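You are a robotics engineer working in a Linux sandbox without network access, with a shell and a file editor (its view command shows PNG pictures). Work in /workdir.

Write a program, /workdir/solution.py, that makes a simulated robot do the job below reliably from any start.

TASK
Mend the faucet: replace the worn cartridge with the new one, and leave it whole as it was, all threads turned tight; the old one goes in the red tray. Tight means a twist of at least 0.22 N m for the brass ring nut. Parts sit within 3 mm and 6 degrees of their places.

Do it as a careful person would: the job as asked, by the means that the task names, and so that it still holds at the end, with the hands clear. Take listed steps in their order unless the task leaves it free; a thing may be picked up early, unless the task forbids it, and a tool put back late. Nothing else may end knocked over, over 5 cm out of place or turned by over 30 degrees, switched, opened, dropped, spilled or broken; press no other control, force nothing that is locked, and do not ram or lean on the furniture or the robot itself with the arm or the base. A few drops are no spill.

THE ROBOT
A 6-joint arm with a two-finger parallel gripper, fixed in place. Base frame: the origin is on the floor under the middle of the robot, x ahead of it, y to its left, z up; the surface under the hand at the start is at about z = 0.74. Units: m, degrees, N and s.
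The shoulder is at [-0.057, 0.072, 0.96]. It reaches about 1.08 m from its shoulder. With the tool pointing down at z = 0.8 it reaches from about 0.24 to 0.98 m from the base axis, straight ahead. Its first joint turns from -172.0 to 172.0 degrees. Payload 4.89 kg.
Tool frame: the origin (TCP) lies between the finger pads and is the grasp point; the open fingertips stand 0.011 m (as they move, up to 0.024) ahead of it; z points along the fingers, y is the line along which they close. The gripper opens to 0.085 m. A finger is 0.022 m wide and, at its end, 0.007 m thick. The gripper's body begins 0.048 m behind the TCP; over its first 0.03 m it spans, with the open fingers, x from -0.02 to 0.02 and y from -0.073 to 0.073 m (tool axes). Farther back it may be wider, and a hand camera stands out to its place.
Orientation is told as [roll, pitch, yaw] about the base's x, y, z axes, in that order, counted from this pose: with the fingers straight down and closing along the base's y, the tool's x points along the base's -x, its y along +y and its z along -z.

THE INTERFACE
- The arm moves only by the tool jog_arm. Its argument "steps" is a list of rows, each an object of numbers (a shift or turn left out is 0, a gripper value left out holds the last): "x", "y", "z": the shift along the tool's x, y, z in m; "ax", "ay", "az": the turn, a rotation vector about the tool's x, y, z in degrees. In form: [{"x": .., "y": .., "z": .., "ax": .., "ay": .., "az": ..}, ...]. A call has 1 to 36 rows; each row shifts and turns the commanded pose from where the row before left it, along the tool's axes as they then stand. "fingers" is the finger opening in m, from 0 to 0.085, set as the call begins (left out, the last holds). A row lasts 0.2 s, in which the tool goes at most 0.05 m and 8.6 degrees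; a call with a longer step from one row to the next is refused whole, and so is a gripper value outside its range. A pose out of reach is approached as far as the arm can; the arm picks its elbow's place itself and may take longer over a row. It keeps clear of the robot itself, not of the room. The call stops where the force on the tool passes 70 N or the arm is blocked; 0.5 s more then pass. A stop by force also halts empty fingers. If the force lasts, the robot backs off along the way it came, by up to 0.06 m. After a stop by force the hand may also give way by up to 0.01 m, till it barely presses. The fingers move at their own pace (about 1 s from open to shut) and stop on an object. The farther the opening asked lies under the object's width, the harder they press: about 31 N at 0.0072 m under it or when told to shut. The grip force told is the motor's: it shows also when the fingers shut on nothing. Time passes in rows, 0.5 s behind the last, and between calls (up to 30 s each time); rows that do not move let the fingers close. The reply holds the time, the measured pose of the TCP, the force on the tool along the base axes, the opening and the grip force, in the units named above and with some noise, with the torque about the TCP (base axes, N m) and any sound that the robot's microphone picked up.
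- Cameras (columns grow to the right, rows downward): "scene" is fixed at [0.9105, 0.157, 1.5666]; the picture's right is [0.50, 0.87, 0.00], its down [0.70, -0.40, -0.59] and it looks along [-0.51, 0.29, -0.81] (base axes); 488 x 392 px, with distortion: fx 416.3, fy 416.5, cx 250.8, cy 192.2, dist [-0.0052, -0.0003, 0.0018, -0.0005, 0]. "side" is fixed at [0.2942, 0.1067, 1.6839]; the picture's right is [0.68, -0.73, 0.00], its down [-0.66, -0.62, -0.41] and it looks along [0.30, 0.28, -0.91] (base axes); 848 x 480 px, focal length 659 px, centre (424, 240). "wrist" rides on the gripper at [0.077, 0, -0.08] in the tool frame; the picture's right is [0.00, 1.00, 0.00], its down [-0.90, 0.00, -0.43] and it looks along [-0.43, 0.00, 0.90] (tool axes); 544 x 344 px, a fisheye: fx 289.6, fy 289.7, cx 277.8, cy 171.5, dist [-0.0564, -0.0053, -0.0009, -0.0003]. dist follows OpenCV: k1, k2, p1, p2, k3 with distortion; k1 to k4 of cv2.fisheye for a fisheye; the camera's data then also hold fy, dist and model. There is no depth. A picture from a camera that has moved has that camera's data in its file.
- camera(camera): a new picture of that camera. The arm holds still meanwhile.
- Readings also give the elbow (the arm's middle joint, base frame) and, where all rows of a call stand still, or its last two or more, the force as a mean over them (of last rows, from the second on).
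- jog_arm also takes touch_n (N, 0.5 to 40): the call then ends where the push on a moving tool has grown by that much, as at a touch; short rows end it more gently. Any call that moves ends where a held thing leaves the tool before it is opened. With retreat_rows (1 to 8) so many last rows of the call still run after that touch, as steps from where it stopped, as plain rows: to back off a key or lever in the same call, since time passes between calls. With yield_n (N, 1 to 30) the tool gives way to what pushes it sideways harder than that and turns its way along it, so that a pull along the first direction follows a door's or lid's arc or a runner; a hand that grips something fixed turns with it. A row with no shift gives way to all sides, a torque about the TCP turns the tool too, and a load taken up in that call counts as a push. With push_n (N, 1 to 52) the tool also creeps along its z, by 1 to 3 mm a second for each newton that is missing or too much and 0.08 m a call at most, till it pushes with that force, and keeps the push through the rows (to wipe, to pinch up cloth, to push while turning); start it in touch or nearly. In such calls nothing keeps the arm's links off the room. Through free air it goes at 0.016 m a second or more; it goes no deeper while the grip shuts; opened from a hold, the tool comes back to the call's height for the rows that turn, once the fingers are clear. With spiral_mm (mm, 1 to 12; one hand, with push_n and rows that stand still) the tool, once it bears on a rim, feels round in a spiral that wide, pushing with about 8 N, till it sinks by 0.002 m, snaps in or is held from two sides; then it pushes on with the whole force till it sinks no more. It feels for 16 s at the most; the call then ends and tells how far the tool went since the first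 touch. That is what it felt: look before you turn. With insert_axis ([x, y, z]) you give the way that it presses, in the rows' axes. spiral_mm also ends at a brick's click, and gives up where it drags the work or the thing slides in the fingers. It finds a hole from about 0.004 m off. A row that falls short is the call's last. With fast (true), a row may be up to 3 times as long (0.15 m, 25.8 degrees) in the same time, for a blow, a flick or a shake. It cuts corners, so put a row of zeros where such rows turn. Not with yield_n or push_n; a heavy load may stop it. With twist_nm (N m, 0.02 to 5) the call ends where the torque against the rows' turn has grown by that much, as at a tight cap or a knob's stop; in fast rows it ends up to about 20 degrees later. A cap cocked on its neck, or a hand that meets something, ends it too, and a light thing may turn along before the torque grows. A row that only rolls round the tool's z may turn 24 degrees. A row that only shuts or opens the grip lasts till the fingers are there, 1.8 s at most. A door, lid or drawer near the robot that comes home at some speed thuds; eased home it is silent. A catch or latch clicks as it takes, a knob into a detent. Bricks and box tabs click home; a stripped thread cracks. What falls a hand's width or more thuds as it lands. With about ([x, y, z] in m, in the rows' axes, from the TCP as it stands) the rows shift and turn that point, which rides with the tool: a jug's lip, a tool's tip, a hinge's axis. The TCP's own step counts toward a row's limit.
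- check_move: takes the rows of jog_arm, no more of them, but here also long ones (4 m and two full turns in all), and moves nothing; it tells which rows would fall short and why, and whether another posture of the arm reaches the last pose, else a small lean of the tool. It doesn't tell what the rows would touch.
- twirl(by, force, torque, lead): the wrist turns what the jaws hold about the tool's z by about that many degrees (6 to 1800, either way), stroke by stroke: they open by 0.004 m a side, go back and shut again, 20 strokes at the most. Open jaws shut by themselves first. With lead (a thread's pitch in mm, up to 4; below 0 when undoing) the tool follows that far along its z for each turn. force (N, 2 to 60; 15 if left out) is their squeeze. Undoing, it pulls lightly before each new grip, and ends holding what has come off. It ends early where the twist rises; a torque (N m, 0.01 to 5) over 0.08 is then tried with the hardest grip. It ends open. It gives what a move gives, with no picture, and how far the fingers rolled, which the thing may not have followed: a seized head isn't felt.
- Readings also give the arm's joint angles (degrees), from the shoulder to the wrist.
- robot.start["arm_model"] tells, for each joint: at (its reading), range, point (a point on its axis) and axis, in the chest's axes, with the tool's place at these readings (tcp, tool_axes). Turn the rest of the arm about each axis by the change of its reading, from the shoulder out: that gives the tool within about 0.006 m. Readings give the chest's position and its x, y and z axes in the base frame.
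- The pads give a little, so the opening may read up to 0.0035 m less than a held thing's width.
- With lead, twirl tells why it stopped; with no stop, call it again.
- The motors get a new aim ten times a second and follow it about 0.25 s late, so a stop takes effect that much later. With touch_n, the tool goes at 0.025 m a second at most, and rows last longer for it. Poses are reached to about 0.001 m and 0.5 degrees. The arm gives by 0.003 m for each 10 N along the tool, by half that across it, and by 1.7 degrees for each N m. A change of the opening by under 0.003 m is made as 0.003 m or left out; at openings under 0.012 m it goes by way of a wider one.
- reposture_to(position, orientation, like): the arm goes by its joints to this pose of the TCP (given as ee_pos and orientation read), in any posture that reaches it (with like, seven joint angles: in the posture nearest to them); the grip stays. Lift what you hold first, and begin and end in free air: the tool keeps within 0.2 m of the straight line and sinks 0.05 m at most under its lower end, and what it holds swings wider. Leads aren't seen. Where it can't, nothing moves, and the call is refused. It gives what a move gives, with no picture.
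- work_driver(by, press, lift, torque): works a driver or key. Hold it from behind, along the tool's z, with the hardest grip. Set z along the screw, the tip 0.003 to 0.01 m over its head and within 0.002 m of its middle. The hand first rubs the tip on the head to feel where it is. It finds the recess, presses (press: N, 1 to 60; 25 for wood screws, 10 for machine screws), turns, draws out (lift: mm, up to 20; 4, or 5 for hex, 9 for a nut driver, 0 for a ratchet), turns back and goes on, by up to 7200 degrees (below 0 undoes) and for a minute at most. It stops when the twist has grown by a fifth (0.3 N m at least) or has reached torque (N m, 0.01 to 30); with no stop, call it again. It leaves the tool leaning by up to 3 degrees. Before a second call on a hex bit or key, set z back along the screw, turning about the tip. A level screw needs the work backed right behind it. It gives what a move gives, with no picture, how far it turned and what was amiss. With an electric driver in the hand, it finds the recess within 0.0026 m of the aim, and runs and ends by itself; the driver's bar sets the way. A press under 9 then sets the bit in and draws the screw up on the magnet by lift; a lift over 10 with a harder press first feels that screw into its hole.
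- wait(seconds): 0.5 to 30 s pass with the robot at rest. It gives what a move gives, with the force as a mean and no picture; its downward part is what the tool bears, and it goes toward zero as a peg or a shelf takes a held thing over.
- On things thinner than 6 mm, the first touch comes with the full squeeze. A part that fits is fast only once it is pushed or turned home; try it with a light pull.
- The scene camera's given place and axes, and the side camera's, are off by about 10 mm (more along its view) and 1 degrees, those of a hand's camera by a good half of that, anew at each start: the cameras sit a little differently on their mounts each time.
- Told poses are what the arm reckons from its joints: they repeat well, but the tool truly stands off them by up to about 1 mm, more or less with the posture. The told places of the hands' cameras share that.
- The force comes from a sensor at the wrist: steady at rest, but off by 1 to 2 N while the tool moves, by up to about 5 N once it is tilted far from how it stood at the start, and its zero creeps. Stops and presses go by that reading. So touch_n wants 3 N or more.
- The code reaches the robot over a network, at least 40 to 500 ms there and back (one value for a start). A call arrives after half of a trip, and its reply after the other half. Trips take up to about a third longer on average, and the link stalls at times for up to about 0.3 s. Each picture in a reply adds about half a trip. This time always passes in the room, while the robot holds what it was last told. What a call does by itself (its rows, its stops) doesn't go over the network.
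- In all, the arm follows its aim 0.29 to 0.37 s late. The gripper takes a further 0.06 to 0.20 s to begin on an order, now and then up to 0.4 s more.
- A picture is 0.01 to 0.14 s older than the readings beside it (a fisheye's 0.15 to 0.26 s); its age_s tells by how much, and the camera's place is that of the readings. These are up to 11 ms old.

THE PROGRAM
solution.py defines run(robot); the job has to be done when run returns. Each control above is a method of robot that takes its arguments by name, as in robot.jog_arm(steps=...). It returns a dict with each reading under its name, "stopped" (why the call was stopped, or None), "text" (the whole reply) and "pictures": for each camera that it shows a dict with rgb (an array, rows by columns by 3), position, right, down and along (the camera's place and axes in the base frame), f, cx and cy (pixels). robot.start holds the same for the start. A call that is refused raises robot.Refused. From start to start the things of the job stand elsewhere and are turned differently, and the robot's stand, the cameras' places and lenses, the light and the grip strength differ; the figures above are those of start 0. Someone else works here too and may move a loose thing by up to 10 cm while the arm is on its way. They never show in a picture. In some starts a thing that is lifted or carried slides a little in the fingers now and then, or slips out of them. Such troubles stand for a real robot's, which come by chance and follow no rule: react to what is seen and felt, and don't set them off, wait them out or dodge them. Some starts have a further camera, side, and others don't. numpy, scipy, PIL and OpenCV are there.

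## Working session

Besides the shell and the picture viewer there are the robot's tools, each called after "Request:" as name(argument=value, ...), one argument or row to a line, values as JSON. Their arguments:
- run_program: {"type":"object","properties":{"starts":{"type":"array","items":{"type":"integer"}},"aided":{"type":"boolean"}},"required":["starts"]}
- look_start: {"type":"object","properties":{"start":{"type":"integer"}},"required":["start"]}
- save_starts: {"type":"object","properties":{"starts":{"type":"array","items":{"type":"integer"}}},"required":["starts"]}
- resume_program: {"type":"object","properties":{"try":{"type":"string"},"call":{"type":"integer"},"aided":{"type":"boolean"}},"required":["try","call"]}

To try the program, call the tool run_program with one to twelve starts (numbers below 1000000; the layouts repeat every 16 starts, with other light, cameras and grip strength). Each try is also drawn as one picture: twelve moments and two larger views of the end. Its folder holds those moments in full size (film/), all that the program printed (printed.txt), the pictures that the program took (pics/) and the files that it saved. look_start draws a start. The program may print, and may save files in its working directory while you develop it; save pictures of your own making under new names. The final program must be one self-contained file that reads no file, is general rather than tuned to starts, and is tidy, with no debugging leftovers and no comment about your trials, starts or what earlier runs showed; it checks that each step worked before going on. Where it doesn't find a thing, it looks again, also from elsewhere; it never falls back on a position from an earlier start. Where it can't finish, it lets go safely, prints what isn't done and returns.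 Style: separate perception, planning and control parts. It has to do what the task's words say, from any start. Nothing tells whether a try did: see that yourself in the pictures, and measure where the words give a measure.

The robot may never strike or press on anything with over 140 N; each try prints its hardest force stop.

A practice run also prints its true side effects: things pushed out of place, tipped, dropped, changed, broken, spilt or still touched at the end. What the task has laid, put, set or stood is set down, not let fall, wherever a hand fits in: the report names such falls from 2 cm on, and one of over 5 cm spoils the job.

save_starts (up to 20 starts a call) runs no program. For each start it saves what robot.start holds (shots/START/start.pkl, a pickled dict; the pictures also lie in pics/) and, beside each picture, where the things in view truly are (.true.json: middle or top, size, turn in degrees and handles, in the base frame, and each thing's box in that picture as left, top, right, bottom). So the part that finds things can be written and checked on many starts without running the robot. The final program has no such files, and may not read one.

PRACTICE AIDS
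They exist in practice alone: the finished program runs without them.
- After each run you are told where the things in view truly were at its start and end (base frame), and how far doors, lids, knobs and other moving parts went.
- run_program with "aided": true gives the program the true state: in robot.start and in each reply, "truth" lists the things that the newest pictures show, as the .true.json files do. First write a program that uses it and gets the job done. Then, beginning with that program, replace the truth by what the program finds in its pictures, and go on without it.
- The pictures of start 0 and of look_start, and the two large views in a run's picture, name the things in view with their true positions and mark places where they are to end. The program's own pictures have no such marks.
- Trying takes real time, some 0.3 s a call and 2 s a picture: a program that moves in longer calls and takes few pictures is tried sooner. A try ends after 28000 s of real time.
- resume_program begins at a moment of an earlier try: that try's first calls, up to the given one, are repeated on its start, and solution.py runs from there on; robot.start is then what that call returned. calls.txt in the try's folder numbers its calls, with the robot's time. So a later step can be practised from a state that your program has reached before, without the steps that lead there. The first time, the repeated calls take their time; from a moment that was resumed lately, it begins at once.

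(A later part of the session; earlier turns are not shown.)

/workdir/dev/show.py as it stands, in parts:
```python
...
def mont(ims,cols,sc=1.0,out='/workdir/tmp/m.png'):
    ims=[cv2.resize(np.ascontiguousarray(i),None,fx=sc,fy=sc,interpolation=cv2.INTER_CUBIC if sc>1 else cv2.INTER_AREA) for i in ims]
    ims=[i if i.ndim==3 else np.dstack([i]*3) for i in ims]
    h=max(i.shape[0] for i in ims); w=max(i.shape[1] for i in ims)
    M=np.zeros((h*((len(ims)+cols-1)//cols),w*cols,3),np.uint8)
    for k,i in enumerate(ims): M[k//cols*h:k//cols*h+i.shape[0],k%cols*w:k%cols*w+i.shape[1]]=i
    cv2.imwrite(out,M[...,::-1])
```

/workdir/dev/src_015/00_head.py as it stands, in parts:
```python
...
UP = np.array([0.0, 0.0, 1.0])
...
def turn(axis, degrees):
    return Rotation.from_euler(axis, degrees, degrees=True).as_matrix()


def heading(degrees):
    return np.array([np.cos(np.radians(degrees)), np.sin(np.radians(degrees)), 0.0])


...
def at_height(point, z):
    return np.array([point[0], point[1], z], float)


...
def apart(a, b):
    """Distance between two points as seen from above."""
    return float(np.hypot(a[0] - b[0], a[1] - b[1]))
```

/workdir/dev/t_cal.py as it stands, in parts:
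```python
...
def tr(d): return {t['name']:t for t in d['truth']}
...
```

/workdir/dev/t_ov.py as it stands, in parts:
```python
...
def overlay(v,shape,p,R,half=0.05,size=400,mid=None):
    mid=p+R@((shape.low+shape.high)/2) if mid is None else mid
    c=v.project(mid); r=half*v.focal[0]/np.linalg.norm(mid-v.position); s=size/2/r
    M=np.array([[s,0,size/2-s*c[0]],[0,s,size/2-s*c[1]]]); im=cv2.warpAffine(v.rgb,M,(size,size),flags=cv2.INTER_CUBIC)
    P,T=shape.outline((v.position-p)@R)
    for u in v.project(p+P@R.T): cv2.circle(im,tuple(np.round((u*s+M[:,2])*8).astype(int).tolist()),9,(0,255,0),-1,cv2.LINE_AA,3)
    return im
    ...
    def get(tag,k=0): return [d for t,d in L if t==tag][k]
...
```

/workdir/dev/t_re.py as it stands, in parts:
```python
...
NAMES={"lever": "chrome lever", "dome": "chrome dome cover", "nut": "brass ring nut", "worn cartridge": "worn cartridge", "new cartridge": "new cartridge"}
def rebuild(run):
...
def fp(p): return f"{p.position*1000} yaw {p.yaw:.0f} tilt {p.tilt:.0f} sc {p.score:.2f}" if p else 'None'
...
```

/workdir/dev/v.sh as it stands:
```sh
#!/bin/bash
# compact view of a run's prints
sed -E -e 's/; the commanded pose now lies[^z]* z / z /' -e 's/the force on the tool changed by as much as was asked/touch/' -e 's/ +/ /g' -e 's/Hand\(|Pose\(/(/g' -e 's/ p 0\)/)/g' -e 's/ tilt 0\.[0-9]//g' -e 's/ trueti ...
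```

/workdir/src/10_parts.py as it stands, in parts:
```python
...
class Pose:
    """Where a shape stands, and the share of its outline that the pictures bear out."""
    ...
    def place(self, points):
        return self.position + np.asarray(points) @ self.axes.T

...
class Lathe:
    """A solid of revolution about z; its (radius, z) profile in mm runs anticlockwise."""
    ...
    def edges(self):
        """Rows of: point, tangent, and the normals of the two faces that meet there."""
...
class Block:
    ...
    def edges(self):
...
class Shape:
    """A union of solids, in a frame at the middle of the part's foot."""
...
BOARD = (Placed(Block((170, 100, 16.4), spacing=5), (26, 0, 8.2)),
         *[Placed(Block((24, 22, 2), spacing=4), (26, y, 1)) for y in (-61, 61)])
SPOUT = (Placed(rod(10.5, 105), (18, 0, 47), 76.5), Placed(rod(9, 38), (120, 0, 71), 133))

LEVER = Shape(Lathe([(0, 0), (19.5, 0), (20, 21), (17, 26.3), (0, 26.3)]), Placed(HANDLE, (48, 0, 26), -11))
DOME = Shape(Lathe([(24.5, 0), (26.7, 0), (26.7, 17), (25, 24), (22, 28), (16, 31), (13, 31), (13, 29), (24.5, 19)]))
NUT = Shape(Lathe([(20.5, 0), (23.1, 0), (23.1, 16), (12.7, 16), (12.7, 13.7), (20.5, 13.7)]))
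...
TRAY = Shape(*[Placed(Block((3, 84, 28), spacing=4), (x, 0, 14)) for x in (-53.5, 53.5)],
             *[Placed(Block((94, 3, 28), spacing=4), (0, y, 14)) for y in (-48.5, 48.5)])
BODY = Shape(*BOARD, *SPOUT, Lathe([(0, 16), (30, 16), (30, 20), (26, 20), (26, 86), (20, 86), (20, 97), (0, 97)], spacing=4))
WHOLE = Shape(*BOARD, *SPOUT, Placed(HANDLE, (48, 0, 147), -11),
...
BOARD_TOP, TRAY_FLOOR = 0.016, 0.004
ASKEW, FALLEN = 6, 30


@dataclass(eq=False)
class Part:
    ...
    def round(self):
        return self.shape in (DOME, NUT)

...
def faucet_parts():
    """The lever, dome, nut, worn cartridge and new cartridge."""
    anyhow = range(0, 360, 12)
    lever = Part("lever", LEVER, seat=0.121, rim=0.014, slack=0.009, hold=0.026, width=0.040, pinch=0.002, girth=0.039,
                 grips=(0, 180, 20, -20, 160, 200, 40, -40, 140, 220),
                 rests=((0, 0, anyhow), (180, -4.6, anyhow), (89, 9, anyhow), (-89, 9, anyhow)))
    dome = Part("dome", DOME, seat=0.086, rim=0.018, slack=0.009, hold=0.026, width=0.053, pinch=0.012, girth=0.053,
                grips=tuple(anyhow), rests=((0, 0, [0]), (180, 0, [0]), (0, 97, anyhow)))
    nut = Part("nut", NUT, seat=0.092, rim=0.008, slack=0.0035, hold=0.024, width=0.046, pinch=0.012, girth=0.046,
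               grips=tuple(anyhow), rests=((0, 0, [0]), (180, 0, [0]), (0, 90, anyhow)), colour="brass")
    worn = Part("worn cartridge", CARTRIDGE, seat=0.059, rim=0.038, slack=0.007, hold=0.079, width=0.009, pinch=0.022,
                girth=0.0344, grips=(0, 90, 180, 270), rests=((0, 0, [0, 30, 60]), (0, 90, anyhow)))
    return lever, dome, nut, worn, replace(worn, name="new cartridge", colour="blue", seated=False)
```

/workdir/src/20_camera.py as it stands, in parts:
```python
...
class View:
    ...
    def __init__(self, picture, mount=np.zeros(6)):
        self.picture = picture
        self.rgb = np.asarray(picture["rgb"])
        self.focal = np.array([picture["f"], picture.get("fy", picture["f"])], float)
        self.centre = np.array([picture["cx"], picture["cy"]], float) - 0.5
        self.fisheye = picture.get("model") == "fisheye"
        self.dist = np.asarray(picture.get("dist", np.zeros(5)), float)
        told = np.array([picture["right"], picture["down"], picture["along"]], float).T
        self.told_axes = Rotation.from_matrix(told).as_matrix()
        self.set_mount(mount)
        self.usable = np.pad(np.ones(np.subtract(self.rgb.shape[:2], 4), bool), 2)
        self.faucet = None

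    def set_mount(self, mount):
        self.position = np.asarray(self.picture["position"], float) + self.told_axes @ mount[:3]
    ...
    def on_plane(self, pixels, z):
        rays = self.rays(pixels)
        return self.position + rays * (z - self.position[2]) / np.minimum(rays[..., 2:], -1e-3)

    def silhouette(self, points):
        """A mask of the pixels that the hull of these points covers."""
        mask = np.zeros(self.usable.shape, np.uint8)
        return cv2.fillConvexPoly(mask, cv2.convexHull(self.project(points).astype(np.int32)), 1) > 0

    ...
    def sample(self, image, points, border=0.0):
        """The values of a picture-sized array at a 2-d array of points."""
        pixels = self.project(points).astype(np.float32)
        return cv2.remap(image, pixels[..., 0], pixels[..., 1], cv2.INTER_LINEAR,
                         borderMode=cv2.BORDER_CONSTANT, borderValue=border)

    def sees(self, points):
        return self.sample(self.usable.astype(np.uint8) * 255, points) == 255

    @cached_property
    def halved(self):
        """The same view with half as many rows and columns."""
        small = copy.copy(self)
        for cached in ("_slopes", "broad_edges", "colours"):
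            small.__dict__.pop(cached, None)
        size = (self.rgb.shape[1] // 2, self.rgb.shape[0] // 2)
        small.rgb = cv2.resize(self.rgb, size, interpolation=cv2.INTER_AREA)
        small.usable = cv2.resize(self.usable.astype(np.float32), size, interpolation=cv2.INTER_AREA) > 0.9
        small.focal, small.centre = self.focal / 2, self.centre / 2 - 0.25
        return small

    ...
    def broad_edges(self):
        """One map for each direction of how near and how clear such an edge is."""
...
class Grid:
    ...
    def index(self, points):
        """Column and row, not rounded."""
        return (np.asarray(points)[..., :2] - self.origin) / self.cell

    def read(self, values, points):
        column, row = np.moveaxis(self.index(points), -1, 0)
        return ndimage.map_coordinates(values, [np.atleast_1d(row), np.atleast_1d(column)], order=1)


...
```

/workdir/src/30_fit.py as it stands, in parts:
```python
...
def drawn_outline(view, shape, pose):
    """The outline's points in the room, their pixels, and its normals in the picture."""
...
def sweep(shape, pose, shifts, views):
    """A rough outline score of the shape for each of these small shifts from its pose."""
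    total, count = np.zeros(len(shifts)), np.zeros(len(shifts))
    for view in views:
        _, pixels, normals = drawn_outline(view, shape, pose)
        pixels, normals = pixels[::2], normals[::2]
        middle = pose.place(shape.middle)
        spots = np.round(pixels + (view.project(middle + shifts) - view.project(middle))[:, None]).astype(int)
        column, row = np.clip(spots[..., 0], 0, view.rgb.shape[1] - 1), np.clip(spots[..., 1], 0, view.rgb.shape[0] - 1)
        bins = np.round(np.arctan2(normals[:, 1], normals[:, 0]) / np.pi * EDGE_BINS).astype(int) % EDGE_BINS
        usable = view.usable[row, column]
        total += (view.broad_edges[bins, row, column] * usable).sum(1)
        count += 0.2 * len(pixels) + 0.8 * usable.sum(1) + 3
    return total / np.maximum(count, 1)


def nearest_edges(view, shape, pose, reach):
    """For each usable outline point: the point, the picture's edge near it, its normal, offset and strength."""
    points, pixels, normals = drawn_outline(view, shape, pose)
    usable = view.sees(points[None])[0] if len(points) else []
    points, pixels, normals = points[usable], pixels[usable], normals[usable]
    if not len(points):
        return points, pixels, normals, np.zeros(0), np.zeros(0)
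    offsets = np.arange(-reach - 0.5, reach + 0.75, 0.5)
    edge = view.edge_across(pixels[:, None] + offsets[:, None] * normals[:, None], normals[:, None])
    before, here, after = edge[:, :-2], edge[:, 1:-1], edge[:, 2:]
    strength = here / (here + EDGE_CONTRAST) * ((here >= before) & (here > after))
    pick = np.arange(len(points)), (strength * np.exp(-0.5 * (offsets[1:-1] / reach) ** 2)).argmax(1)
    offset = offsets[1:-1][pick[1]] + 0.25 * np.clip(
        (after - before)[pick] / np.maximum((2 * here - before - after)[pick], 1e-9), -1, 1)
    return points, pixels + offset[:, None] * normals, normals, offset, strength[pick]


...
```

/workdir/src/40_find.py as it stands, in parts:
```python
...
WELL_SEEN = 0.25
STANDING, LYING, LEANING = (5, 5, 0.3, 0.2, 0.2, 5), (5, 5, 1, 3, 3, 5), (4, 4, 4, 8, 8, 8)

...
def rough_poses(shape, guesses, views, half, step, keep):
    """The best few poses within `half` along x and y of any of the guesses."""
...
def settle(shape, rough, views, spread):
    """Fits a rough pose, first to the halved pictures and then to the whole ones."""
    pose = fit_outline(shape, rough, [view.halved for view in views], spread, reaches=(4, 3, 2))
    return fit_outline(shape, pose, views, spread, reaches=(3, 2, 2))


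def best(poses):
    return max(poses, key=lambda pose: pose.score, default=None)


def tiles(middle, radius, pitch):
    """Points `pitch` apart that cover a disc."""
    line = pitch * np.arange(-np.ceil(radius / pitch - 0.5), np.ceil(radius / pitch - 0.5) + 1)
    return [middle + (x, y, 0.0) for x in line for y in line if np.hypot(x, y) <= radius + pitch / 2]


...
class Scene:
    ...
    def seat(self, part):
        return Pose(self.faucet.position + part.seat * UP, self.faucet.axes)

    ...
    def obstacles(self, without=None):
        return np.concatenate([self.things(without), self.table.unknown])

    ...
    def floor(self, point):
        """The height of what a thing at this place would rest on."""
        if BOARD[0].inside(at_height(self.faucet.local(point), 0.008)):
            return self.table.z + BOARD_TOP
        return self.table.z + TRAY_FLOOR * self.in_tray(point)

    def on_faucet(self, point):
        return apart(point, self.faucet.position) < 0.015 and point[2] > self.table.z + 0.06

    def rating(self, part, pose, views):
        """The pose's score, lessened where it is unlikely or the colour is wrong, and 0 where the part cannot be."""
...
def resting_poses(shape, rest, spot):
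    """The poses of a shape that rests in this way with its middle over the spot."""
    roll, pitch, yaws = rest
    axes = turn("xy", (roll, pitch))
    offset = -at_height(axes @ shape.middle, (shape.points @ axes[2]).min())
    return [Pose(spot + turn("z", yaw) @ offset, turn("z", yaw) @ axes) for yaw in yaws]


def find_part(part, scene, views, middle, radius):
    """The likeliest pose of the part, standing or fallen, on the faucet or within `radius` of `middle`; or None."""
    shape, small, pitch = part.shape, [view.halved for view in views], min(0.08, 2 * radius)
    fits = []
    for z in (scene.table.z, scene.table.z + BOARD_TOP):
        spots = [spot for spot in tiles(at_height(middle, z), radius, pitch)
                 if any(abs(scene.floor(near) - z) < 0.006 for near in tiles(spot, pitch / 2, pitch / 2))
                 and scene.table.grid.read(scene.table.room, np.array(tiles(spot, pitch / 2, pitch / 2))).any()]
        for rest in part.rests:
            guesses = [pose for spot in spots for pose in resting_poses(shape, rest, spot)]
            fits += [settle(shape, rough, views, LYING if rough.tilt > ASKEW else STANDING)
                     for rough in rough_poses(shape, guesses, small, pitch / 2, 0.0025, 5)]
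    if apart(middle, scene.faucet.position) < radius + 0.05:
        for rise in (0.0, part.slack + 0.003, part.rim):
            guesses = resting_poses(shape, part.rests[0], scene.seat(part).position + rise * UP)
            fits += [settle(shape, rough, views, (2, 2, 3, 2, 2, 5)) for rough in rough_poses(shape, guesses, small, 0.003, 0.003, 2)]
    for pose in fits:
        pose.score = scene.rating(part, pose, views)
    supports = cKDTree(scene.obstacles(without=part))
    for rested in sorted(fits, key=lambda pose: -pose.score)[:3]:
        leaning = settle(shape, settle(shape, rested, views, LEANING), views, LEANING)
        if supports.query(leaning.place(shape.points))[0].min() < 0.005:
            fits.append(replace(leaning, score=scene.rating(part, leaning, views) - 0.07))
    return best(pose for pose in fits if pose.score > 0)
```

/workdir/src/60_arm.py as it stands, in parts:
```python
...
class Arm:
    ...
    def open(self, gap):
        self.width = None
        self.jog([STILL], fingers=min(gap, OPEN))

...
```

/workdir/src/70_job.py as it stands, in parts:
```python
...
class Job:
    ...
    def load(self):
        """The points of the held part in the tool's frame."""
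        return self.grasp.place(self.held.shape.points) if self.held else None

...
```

```bash
cd /workdir; dev/v.sh 016_start4 200 | grep -v -E "choose_grip|is_bare|find_part|set_down|- reach" | sed -n '8,95p'
```

```text
 80 - inspect lever => True ([0.6376 0.5803 0.8605] yaw 0.1 sc 0.58) ERR [ 0.6 0.3 -0.5] yaw 0.1 
 91 * jog_arm heard: pop z 0.9018 gap 0.04 Tz 0.02
 91 - parking_place lever ([0.0001 0. 0.0267] yaw -180.0 tilt 179.9 sc 0.00) 0.1 => ([0.5969 0.4503 0.7674] yaw 0.1) 
 95 * jog_arm heard: thud | stopped in row 5: the held thing left the tool z 0.9224 gap 0.0 Tz 0.02
 95 ! take_off Mishap a part slipped out of the fingers
 96 * jog_arm heard: thud z 0.9228 gap 0.02 Tz 0.01
 100 - recover  
 100 > take_off lever [call 38]
 102 TRUE moved chrome lever [0.667 0.58 0.879] -> [0.424 0.276 0.013] yaw -64.0 tilt 175
 106 - inspect lever => False ([0.6076 0.4859 0.7407] yaw 0.1 sc 0.00) TOPPLED true centre [0.424, 0.276, 0.013] yaw -64.0 tilt 175 z [-0.009, 0.036] mine [0.6373 0.4859 0.7576] 
 145 - inspect lever => True ([0.7486 0.565 0.7765] yaw -169.5 tilt 88.9 sc 0.27) TOPPLED true centre [0.424, 0.276, 0.013] yaw -64.0 tilt 175 z [-0.009, 0.036] mine [0.7167 0.5763 0.772 ] 
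 145 < take_off => True 
 145 > take_off dome [call 56]
 157 - inspect dome => True ([0.6375 0.5804 0.8264] yaw -0.1 sc 0.46) ERR [0.5 0.4 0.4] yaw -0.1 
 172 - parking_place dome ([ 0. -0.0003 0.0262] yaw -144.0 tilt 179.6 sc 0.00) 35.9 => ([0.5569 0.4603 0.7671] yaw 35.9) 
 186 - lower ([0.5569 0.4603 0.7621] yaw 35.9) => True at [0.5573 0.4599 0.767 ] F 0.7 
 198 - inspect dome => True ([0.5566 0.4598 0.7405] yaw 0.8 sc 0.50) ERR [ 0.6 -0.2 0.5] yaw 0.8 
 198 < take_off => True 
 198 > find_axis [call 84]
 218 < find_axis => True ([0.6377 0.5803 0.7407] yaw 0.0 sc 0.00)([0.446 0.4638 0.7405] yaw -1.5 sc 0.44)[-0.0012 0.0047 -0.0009 -0.0049 -0.0112 -0.0011] 
 218 > take_off nut [call 93]
 227 - inspect nut => True ([0.6376 0.5803 0.827 ] yaw -0.2 sc 0.55) ERR [ 0.6 0.3 -1. ] yaw -0.2 
 313 * twirl fingers rolled: -880.0 | strokes: 6 z 0.8548 gap 0.0704 Tz 0.0
 355 * twirl fingers rolled: -250.0 | strokes: 3 z 0.8581 gap 0.0695 Tz 0.01
 361 - unscrew  
 365 - parking_place nut ([0.0006 0.0001 0.0238] yaw -155.9 tilt 179.4 sc 0.00) 73.7 => ([0.5077 0.5803 0.7647] yaw 73.7) 
 378 - lower ([0.5077 0.5803 0.7597] yaw 73.7) => True at [0.5073 0.5802 0.7681] F 0.6 
 390 - inspect nut => True ([0.5072 0.58 0.7401] yaw -0.1 sc 0.66) ERR [0.2 0. 0.1] yaw -44.1 
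 390 < take_off => True 
 390 > discard worn cartridge [call 128]
 398 - inspect worn cartridge => True ([0.6375 0.5804 0.799 ] yaw 0.6 sc 0.38) ERR [ 0.5 0.4 -0. ] yaw 0.6 
 421 - find_tray 1 views => ([0.8162 0.4719 0.7406] yaw 144.7 sc 0.43) 
 430 - lower ([0.8011 0.4664 0.8187] yaw 0.6) => True at [0.8009 0.467 0.8223] F 0.9 
 442 - turn_cartridge ([0.8017 0.4673 0.741 ] yaw -0.7 sc 0.39) => ([0.8016 0.4673 0.7414] yaw -11.9 sc 0.39) 
 442 - inspect worn cartridge => True ([0.8016 0.4673 0.7414] yaw -11.9 sc 0.39) ERR [ 0.6 1.3 -2.6] yaw -11.9 
 442 < discard => True 
 442 > put_on new cartridge [call 157]
 459 - turn_cartridge ([0.4462 0.4643 0.7402] yaw -16.7 sc 0.54) 4 views => ([0.4462 0.4643 0.7398] yaw -17.7 sc 0.54) 
 459 - inspect new cartridge => True ([0.4462 0.4643 0.7398] yaw -17.7 sc 0.54) ERR [ 0.8 0.4 -0.2] yaw 2.3 
 490 - feel_home ([0.6377 0.5803 0.8787] yaw 89.9) 0.038 0.007 (0, 5, -5, 10, -10) => True 
 493 - push 8 => at [0.638 0.5803 0.8782] F 3.5 
 501 TRUE moved new cartridge [0.445 0.463 0.779] -> [0.638 0.579 0.838] yaw 0.0 tilt 0
 505 - inspect new cartridge => True ([0.6379 0.5804 0.799 ] yaw -0.5 sc 0.55) ERR [-0.1 0.4 0. ] yaw -0.5 
 505 < put_on => True 
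 505 > put_on nut [call 186]
 513 - inspect nut => True ([0.5073 0.5799 0.7401] yaw 0.1 sc 0.67) ERR [ 0.3 -0.1 0.1] yaw -43.9 
 546 - lower ([0.6377 0.5803 0.8537] yaw 35.7) => True at [0.6372 0.5798 0.8569] F 0.4 
 546 - feel_home ([0.6377 0.5803 0.8567] yaw 35.7) 0.008 0.0035 (0, 0) => True 
 549 - push 8 => at [0.6372 0.5798 0.8569] F 4.7 
 558 TRUE moved brass ring nut [0.507 0.58 0.748] -> [0.637 0.58 0.84 ] yaw 43.0 tilt 0
 562 - inspect nut => True ([0.6374 0.5802 0.8319] yaw -0.1 sc 0.62) ERR [ 0.4 0.2 -0.1] yaw -43.1 
 562 < put_on => True 
 562 > tighten [call 217]
 642 * twirl fingers rolled: 1050.0 | strokes: 7 z 0.8514 gap 0.0704 Tz -0.01
 669 * twirl fingers rolled: 37.0 | strokes: 2 | stopped: the twist at the wrist rose to the torque asked for z 0.8567 gap 0.0695 Tz -0.01
 673 * jog_arm stopped in row 4: the torque grew by the amount asked z 0.8566 gap 0.046 Tz 0.07
 674 - resists_twist 0.3 => True 
 677 < tighten => True 
 677 > put_on dome [call 228]
 686 - inspect dome => True ([0.5565 0.4598 0.7404] yaw 1.1 sc 0.49) ERR [ 0.5 -0.2 0.4] yaw 1.1 
 721 - lower ([0.6377 0.5803 0.8497] yaw 35.7) => True at [0.6372 0.5799 0.8531] F 0.4 
 721 - feel_home ([0.6377 0.5803 0.8527] yaw 35.7) 0.018 0.009 (0, 0) => True 
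 724 - push 8 => at [0.6371 0.58 0.853 ] F 5.6 
 733 TRUE moved chrome dome cover [0.556 0.46 0.755] -> [0.637 0.58 0.841] yaw 6.0 tilt 0
 737 - inspect dome => True ([0.6374 0.5806 0.8266] yaw -0.1 sc 0.47) ERR [0.4 0.6 0.6] yaw -6.1 
 737 < put_on => True 
 737 > put_on lever [call 261]
 746 - inspect lever => False ([0.7486 0.565 0.7765] yaw -169.5 tilt 88.9 sc 0.27) TOPPLED true centre [0.424, 0.276, 0.013] yaw -64.0 tilt 175 z [-0.009, 0.036] mine [0.7167 0.5763 0.772 ] 
 777 - inspect lever => True ([0.8536 0.4007 0.7611] yaw 45.2 tilt 88.5 sc 0.27) TOPPLED true centre [0.424, 0.276, 0.013] yaw -64.0 tilt 175 z [-0.009, 0.036] mine [0.8622 0.4335 0.7567] 
 780 ! reach Mishap the lever has moved
 780 ! put_on Mishap the lever has moved
 783 - recover  
 783 > put_on lever [call 279]
 789 - inspect lever => True ([0.8224 0.42 0.7406] yaw 145.1 sc 0.28) TOPPLED true centre [0.424, 0.276, 0.013] yaw -64.0 tilt 175 z [-0.009, 0.036] mine [0.798 0.437 0.7575] 
 804 ! put_on Mishap the fingers did not close on the part
 809 - recover  
 809 > put_on lever [call 292]
 814 TRUE moved worn cartridge [0.801 0.465 0.783] -> [0.808 0.481 0.783] yaw 5.0 tilt 0
 814 TRUE moved red tray [0.816 0.471 0.754] -> [0.822 0.487 0.744] yaw -31.0 tilt None
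 818 - inspect lever => True ([0.8207 0.4111 0.7606] yaw 158.9 tilt 88.1 sc 0.31) TOPPLED true centre [0.424, 0.276, 0.013] yaw -64.0 tilt 175 z [-0.009, 0.036] mine [0.7991 0.4376 0.7596] 
 837 ! put_on Mishap the fingers did not close on the part
 842 - recover  
 842 > put_on lever [call 310]
 847 TRUE moved worn cartridge [0.808 0.481 0.783] -> [0.799 0.494 0.783] yaw -2.0 tilt 0
 847 TRUE moved red tray [0.822 0.487 0.754] -> [0.814 0.499 0.744] yaw -38.0 tilt None
 851 - inspect lever => True ([0.8183 0.447 0.7406] yaw 143.2 sc 0.32) TOPPLED true centre [0.424, 0.276, 0.013] yaw -64.0 tilt 175 z [-0.009, 0.036] mine [0.7945 0.4648 0.7576] 
 869 ! put_on Mishap the fingers did not close on the part
 874 - recover  
```

```bash
cd /workdir && dev/v.sh 016_start9 230 | grep -E "TRUE|left the|Mishap|twirl|unscrew|TOPPL|parking|p -|p 6|>"| grep -v -E "inspect.*ERR|find_part|is_bare|- reach|lower" | head -70; echo;  dev/v.sh 016_start1 200 | grep -E "left the|Mishap|twirl|unscrew|TOPPL"
```

```text
 0 > survey [call 0]
 8 - find_faucet [0.6614 0.5091 0.74 ] 0.22 => ([0.6343 0.5329 0.737 ] yaw 0.1 sc 0.45) cpu 10
 49 - calibrate 8 views [0.5843 0.4829 0.737 ] => ([ 0.0034 -0.0019 -0.0058 -0.0018 -0.0077 -0.0024], 0.7405, 3655) cpu 6
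 49 - find_faucet 4 views [0.6343 0.5329 0.7405] 0.05 => ([0.6354 0.53 0.7412] yaw -0.2 sc 0.48) 
 49 - find_tray 4 views => ([0.8292 0.4902 0.7416] yaw 170.9 sc 0.36) 
 49 > take_off lever [call 23]
 85 - choose_grip lever None => (([0.6361 0.5295 0.8889] yaw 0.1), 0.06) 
 99 - parking_place lever ([ 0.0001 -0.0001 0.0267] yaw -179.8 tilt 179.5 sc 0.00) 0 => ([0.5554 0.4099 0.7684] yaw 0.0) 
 105 * jog_arm stopped in row 4: the held thing left the tool z 0.8644 gap 0.0056 Tz 0.01
 105 ! take_off Mishap a part slipped out of the fingers
 109 > take_off lever [call 39]
 111 TRUE moved chrome lever [0.667 0.53 0.879] -> [0.604 0.449 0.758] yaw -28.0 tilt 141
 115 - inspect lever => False ([0.5564 0.4101 0.7416] yaw -0.2 sc 0.00) TOPPLED true centre [0.604, 0.449, 0.758] yaw -28.0 tilt 141 z [0.73, 0.787] mine [0.5861 0.41 0.7586] 
 150 - inspect lever => True ([0.5715 0.4545 0.7721] yaw -27.8 tilt 146.0 sc 0.36) TOPPLED true centre [0.604, 0.449, 0.758] yaw -28.0 tilt 141 z [0.73, 0.787] mine [0.6034 0.4482 0.7615] 
 150 < take_off => True 
 150 > take_off dome [call 52]
 160 - choose_grip dome None => (([0.6363 0.5292 0.8534] yaw -0.3), 0.073) 
 180 - parking_place dome ([-0.0004 -0.0002 0.0264] yaw -179.7 tilt 179.6 sc 0.00) 0 => ([0.4854 0.4199 0.7682] yaw 0.0) 
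 201 - set_down ([0.4854 0.4199 0.7682] yaw 0.0) => True 
 208 < take_off => True 
 208 > find_axis [call 80]
 228 < find_axis => True ([0.6363 0.5297 0.7416] yaw -0.1 sc 0.00)([0.4703 0.5192 0.7416] yaw -6.2 sc 0.44)[ 0.0034 -0.0019 -0.0058 -0.0018 -0.0077 -0.0024] 
 228 > take_off nut [call 89]
 237 - choose_grip nut None => (([0.6364 0.5294 0.8523] yaw 48.1), 0.066) 
 322 * twirl fingers rolled: -860.0 | strokes: 6 z 0.8574 gap 0.0707 Tz 0.01
 362 * twirl fingers rolled: -250.0 | strokes: 3 z 0.8583 gap 0.0707 Tz 0.0
 368 - unscrew  
 372 - parking_place nut ([-0.0001 0.0003 0.0247] yaw -132.2 tilt 179.8 sc 0.00) 78.4 => ([0.7063 0.3897 0.7663] yaw 78.4) 
 392 - set_down ([0.7063 0.3897 0.7663] yaw 78.4) => True 
 400 < take_off => True 
 400 > discard worn cartridge [call 124]
 409 - choose_grip worn cartridge None => (([0.6365 0.5295 0.8792] yaw 0.6), 0.029) 
 434 - find_tray 1 views => ([0.8302 0.4902 0.7416] yaw 170.2 sc 0.37) 
 450 - set_down ([0.8191 0.4838 0.8246] yaw 0.5) => True 
 452 TRUE moved worn cartridge [0.812 0.478 0.883] -> [0.819 0.482 0.783] yaw 0.0 tilt 0
 457 - turn_cartridge ([0.8195 0.4833 0.742 ] yaw -2.2 sc 0.36) => ([0.8194 0.4834 0.7424] yaw -14.0 sc 0.36) 
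 457 < discard => True 
 457 > put_on new cartridge [call 154]
 478 - turn_cartridge ([0.471 0.5191 0.7413] yaw 82.8 sc 0.51) 4 views => ([0.4711 0.519 0.7411] yaw -96.9 sc 0.53) 
 478 - choose_grip new cartridge -0.1286 => (([0.4711 0.519 0.8201] yaw -6.9), 0.029) 
 513 - feel_home ([0.6363 0.5297 0.8796] yaw 89.8) 0.038 0.007 (0, 5, -5, 10, -10) => True 
 517 - push 8 => at [0.6371 0.5304 0.8797] F 4.8 
 526 TRUE moved new cartridge [0.471 0.52 0.779] -> [0.637 0.529 0.838] yaw 0.0 tilt 0
 530 < put_on => True 
 530 > put_on nut [call 188]
 539 - choose_grip nut -0.1286 => (([0.7064 0.39 0.7652] yaw 24.6), 0.066) 
 575 - feel_home ([0.6363 0.5297 0.8576] yaw 32.7) 0.008 0.0035 (0, 0) => True 
 578 - push 8 => at [0.6364 0.5298 0.8587] F 4.9 
 588 TRUE moved brass ring nut [0.707 0.39 0.748] -> [0.637 0.53 0.84 ] yaw 35.0 tilt 0
 592 < put_on => True 
 592 > tighten [call 220]
 671 * twirl fingers rolled: 1050.0 | strokes: 7 z 0.8539 gap 0.0696 Tz 0.01
 697 * twirl fingers rolled: 39.0 | strokes: 2 | stopped: the twist at the wrist rose to the torque asked for z 0.8578 gap 0.0684 Tz 0.03
 704 - resists_twist 0.3 => True 
 707 < tighten => True 
 707 > put_on dome [call 231]
 717 - choose_grip dome -0.1286 => (([0.4864 0.4187 0.7675] yaw 36.4), 0.073) 
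 754 - feel_home ([0.6363 0.5297 0.8536] yaw 32.7) 0.018 0.009 (0, 0) => True 
 757 - push 8 => at [0.6365 0.5298 0.8547] F 4.8 
 766 TRUE moved chrome dome cover [0.487 0.419 0.755] -> [0.638 0.53 0.841] yaw -3.0 tilt 0
 771 < put_on => True 
 771 > put_on lever [call 264]
 781 - inspect lever => True ([0.5715 0.4539 0.7725] yaw -27.6 tilt 144.2 sc 0.36) TOPPLED true centre [0.604, 0.449, 0.758] yaw -28.0 tilt 141 z [0.73, 0.787] mine [0.603 0.4487 0.7603] 
 781 - choose_grip lever -0.1286 => (([0.569 0.4498 0.7813] yaw 58.2 p -30), 0.059) 
 806 - parking_place lever ([ 0.0007 -0.0006 0.0096] yaw -95.4 tilt 5.9 sc 0.00) 58 => ([0.5163 0.4897 0.7749] yaw -57.3 p 66) 
 833 - set_down ([0.5163 0.4897 0.7749] yaw -57.3 p 66) => True 
 833 < put_on => False 
 833 > put_on lever [call 292]
 845 - inspect lever => True ([0.5112 0.4985 0.763 ] yaw -145.0 tilt 100.1 sc 0.34) TOPPLED true centre [0.478, 0.494, 0.759] yaw -146.0 tilt 124 z [0.732, 0.786] mine [0.478 0.4957 0.7556] 
 845 - choose_grip lever -0.1286 => (([0.5068 0.5052 0.7731] yaw -56.6 p -30), 0.059) 

 264 * twirl fingers rolled: -870.0 | strokes: 6 z 0.8555 gap 0.0705 Tz 0.0
 303 * twirl fingers rolled: -250.0 | strokes: 3 z 0.8582 gap 0.0685 Tz 0.0
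 309 - unscrew  
 593 * twirl fingers rolled: 1050.0 | strokes: 7 z 0.8514 gap 0.0705 Tz 0.0
 619 * twirl fingers rolled: 39.0 | strokes: 2 | stopped: the twist at the wrist rose to the torque asked for z 0.8556 gap 0.07 Tz 0.0
```

```bash
cd /workdir && python - <<'E'
def sub(path, old, new, cnt=1):
    s=open(path).read(); assert s.count(old)>=1, (path, old); open(path,'w').write(s.replace(old,new,cnt))
p='src/20_camera.py'
sub(p,'''        self.faucet = None

''','''        self.trust = np.ones(self.usable.shape, np.float32)
        self.faucet = None

''')
sub(p,'''    @cached_property
    def halved(self):''','''    def doubting(self, mask):
        """The same view, in which the edges within the mask count for little."""
        view = copy.copy(self)
        view.__dict__.pop("halved", None)
        view.trust = np.where(mask, 0.3, 1.0).astype(np.float32)
        return view

    @cached_property
    def halved(self):''')
sub(p,'''        small.focal, small.centre''','''        small.trust = cv2.resize(self.trust, size, interpolation=cv2.INTER_AREA)
        small.focal, small.centre''')
p='src/30_fit.py'
sub(p,"(view.broad_edges[bins, row, column] * usable).sum(1)","(view.broad_edges[bins, row, column] * view.trust[row, column] * usable).sum(1)")
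sub(p,"    return points, pixels + offset[:, None] * normals, normals, offset, strength[pick]\n",
"    return points, pixels + offset[:, None] * normals, normals, offset, strength[pick] * view.sample(view.trust, points[None])[0]\n")
p='src/40_find.py'
sub(p,'''    def on_faucet(self, point):''','''    def explained(self, view, part):
        """A mask of the pixels whose edges things other than this part account for."""
        pixels = np.dstack(np.indices(view.usable.shape)[::-1])
        mask = (self.table.grid.read(self.table.room, view.on_plane(pixels, self.table.z)) == 0).astype(np.uint8)
        for shape, pose in ((BODY, self.faucet), (TRAY, self.tray)):
            for pixel, normal in zip(*drawn_outline(view, shape, pose)[1:]):
                ends = np.round(pixel + np.outer((-4, 4), normal[::-1] * (1, -1))).astype(int)
                cv2.line(mask, ends[0].tolist(), ends[1].tolist(), 1, 6)
        shiny = [self.faucet.place(solid.edges()[:, 0]) for solid in (*SPOUT, TRUNK)]
        for points in shiny + [other.pose.place(other.shape.points) for other in self.parts if other.pose and other is not part]:
            mask |= view.silhouette(points)
        return mask

    def on_faucet(self, point):''')
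s=open(p).read(); s=s[:s.index('def find_part(')]+'''def poses_on_table(part, scene, views, middle, radius):
    """Fits of the part, in each way that it can rest, on the table or the board within `radius` of `middle`."""
    small, pitch = [view.halved for view in views], min(0.08, 2 * radius)
    for z in (scene.table.z, scene.table.z + BOARD_TOP):
        spots = [spot for spot in tiles(at_height(middle, z), radius, pitch)
                 if any(abs(scene.floor(near) - z) < 0.006 for near in tiles(spot, pitch / 2, pitch / 2))
                 and scene.table.grid.read(scene.table.room, np.array(tiles(spot, pitch / 2, pitch / 2))).any()]
        for rest in part.rests:
            guesses = [pose for spot in spots for pose in resting_poses(part.shape, rest, spot)]
            for rough in rough_poses(part.shape, guesses, small, pitch / 2, 0.0025, 4):
                yield settle(part.shape, rough, views, LYING if rough.tilt > ASKEW else STANDING)


def poses_on_faucet(part, scene, views):
    """Fits of the part in its seat and on the rims above it."""
    for rise in (0.0, part.slack + 0.003, part.rim):
        guesses = resting_poses(part.shape, part.rests[0], scene.seat(part).position + rise * UP)
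        for rough in rough_poses(part.shape, guesses, [view.halved for view in views], 0.003, 0.003, 2):
            yield settle(part.shape, rough, views, (2, 2, 3, 2, 2, 5))


def find_part(part, scene, views, middle, radius):
    """The likeliest pose of the part, standing or fallen, on the faucet or within `radius` of `middle`; or None."""
    doubting = [view.doubting(scene.explained(view, part)) for view in views]
    searches = [(doubting, poses_on_table(part, scene, doubting, middle, radius))]
    if apart(middle, scene.faucet.position) < radius + 0.05:
        searches.append((views, poses_on_faucet(part, scene, views)))
    supports, found = cKDTree(scene.obstacles(without=part)), []
    for used, fits in searches:
        rated = sorted((replace(pose, score=scene.rating(part, pose, used)) for pose in fits), key=lambda pose: -pose.score)
        found += rated[:1]
        for rested in rated[:3]:
            leaning = settle(part.shape, settle(part.shape, rested, used, LEANING), used, LEANING)
            if supports.query(leaning.place(part.shape.points))[0].min() < 0.005:
                found.append(replace(leaning, score=scene.rating(part, leaning, used) - 0.07))
    return best(pose for pose in found if pose.score > 0)
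'''
s=s.replace("(5, 5, 1, 3, 3, 5), (4, 4, 4, 8, 8, 8)","(5, 5, 2, 6, 6, 5), (4, 4, 4, 8, 8, 8)")
open(p,'w').write(s)
p='src/10_parts.py'
sub(p,'''BODY = Shape(*BOARD, *SPOUT, Lathe([(0, 16), (30, 16), (30, 20), (26, 20), (26, 86), (20, 86), (20, 97), (0, 97)], spacing=4))''','''BODY = Shape(*BOARD, *SPOUT, TRUNK)''')
sub(p,'''
LEVER = Shape(''','''TRUNK = Lathe([(0, 16), (30, 16), (30, 20), (26, 20), (26, 86), (20, 86), (20, 97), (0, 97)], spacing=4)

LEVER = Shape(''')
sub(p,"rests=((0, 0, anyhow), (180, -4.6, anyhow), (89, 9, anyhow), (-89, 9, anyhow)))","rests=tuple((roll, pitch, anyhow) for roll, pitch in LEVER_RESTS))")
sub(p,"ASKEW, FALLEN = 6, 30\n","ASKEW, FALLEN = 6, 30\nLEVER_RESTS = (0, 0), (89, 9), (-89, 9), (120, 3), (-120, 3), (148, -1), (-148, -1), (180, -4.6)\n")
E
cat > dev/t_fp.py <<'E'
from t_re import *
from t_ov import overlay
def setup(run,upto):
    """scene with the true places of the other parts as of call upto"""
    scene,parts,L,view=rebuild(run); return scene,parts,L,view
def truth_at(L,call):
    T={}
    for c,d in L:
        if int(c)<=call: T.update(tr(d))
    return T
def place_others(scene,parts,T,skip):
    for p in parts:
        t=T.get(NAMES[p.name])
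        if p is skip or not t: continue
        c=np.array(t['centre'],float); y=t['yaw']
        if p.name=='lever': c-=0.03*heading(y)
        c[2]=t['foot_top_z'][0]; p.pose=Pose(c,turn('z',y)); p.seated=apart(c,scene.faucet.position)<0.01
if __name__=='__main__':
    run,name=sys.argv[1:3]; scene,parts,L,view=rebuild(run); part=[p for p in parts if p.name.startswith(name)][0]; ims=[]
    calls=[int(c) for c,d in L]
    for a in sys.argv[3:]:
        call,radius=a.split(':'); call=int(call); k=max(i for i,c in enumerate(calls) if c<=call)
        T=truth_at(L,call); place_others(scene,parts,T,part); part.seated=False
        V=[view(d) for c,d in L[k-1:k+1]]; t0=time.time(); t=T[NAMES[part.name]]
        p=find_part(part,scene,V,np.array(L[k][1]['ee_pos']),float(radius))
        print(calls[k],radius,'TRUE',t['centre'],t['yaw'],t['tilt'],'=>',fp(p),p and p.place((part.shape.low+part.shape.high)/2)*1000,f'{time.time()-t0:.0f}s')
        if p: ims+=[overlay(v,part.shape,p.position,p.axes,0.07,300) for v in V]
    mont(ims,4)
E
cd dev; python - <<'E'
from t_re import *
for run in ('016_start4','016_start9'):
    L=load(run)['log']; print([(c,round(d['t']),round(d['ee_pos'][2],2)) for c,d in L if (36<int(c)<58 or 260<int(c)<330)])
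E
```

```text
[('40', 102, 0.87), ('42', 106, 0.87), ('44', 110, 0.96), ('46', 114, 0.96), ('51', 137, 0.86), ('56', 145, 0.86), ('261', 737, 0.92), ('265', 742, 0.87), ('267', 746, 0.87), ('269', 749, 0.96), ('271', 753, 0.96), ('273', 773, 0.87), ('275', 777, 0.86), ('277', 780, 0.86), ('281', 785, 0.87), ('283', 789, 0.87), ('285', 794, 0.86), ('295', 814, 0.87), ('297', 818, 0.87), ('301', 825, 0.83), ('313', 847, 0.87), ('315', 851, 0.87), ('317', 855, 0.86), ('329', 879, 0.87)]
[('41', 111, 0.87), ('43', 115, 0.87), ('45', 120, 0.96), ('47', 125, 0.96), ('49', 144, 0.87), ('52', 150, 0.88), ('55', 156, 0.92), ('57', 160, 0.92), ('262', 766, 0.92), ('264', 771, 0.92), ('267', 775, 0.87), ('270', 781, 0.88), ('274', 790, 0.86), ('287', 820, 0.87), ('296', 840, 0.87), ('298', 845, 0.87), ('301', 853, 0.86), ('314', 881, 0.86), ('323', 901, 0.87), ('325', 905, 0.87), ('327', 910, 0.86)]
```

```bash
cd /workdir/dev; python t_fp.py 016_start4 lever 46:0.14 56:0.03 275:0.03 283:0.03 297:0.03 315:0.03; cp ../tmp/m.png ../tmp/m2.png;  python t_fp.py 016_start9 lever 47:0.14 52:0.03 270:0.03 298:0.03 325:0.05 43:0.1
```

```text
46 0.14 TRUE [0.424, 0.276, 0.013] -64.0 175 => [482.08 340.17 766.93] yaw -9 tilt 116 sc 0.25 [512.86 350.61 756.39] 35s
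56 0.03 TRUE [0.424, 0.276, 0.013] -64.0 175 => [727.01 610.79 756.61] yaw 170 tilt 0 sc 0.12 [697.79 615.82 773.59] 3s
275 0.03 TRUE [0.424, 0.276, 0.013] -64.0 175 => [819.07 417.4  760.18] yaw 66 tilt 93 sc 0.28 [846.67 437.52 759.06] 2s
283 0.03 TRUE [0.424, 0.276, 0.013] -64.0 175 => [822.34 419.87 740.58] yaw 145 tilt 0 sc 0.24 [798.1  436.95 757.56] 2s
297 0.03 TRUE [0.424, 0.276, 0.013] -64.0 175 => [832.57 436.06 740.61] yaw 150 tilt 0 sc 0.26 [806.97 451.05 757.58] 2s
315 0.03 TRUE [0.424, 0.276, 0.013] -64.0 175 => [818.3  446.94 740.62] yaw 143 tilt 0 sc 0.28 [794.59 464.74 757.61] 2s
47 0.14 TRUE [0.604, 0.449, 0.758] -28.0 141 => [571.04 453.6  773.24] yaw -27 tilt 145 sc 0.47 [602.23 448.6  760.2 ] 39s
52 0.03 TRUE [0.604, 0.449, 0.758] -28.0 141 => [571.18 454.1  772.66] yaw -28 tilt 144 sc 0.41 [603.03 448.24 761.76] 4s
270 0.03 TRUE [0.604, 0.449, 0.758] -28.0 141 => [571.31 453.84 772.42] yaw -28 tilt 144 sc 0.39 [603.02 448.35 760.94] 4s
298 0.03 TRUE [0.478, 0.494, 0.759] -146.0 124 => [511.08 499.45 765.06] yaw -144 tilt 102 sc 0.34 [478.04 496.22 756.95] 2s
325 0.05 TRUE [0.463, 0.428, 0.758] 178.0 0 => [491.99 427.12 741.32] yaw 177 tilt 0 sc 0.46 [462.37 428.74 758.29] 10s
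43 0.1 TRUE [0.604, 0.449, 0.758] -28.0 141 => [572.16 453.29 769.87] yaw -28 tilt 143 sc 0.44 [603.67 448.28 757.64] 18s
```

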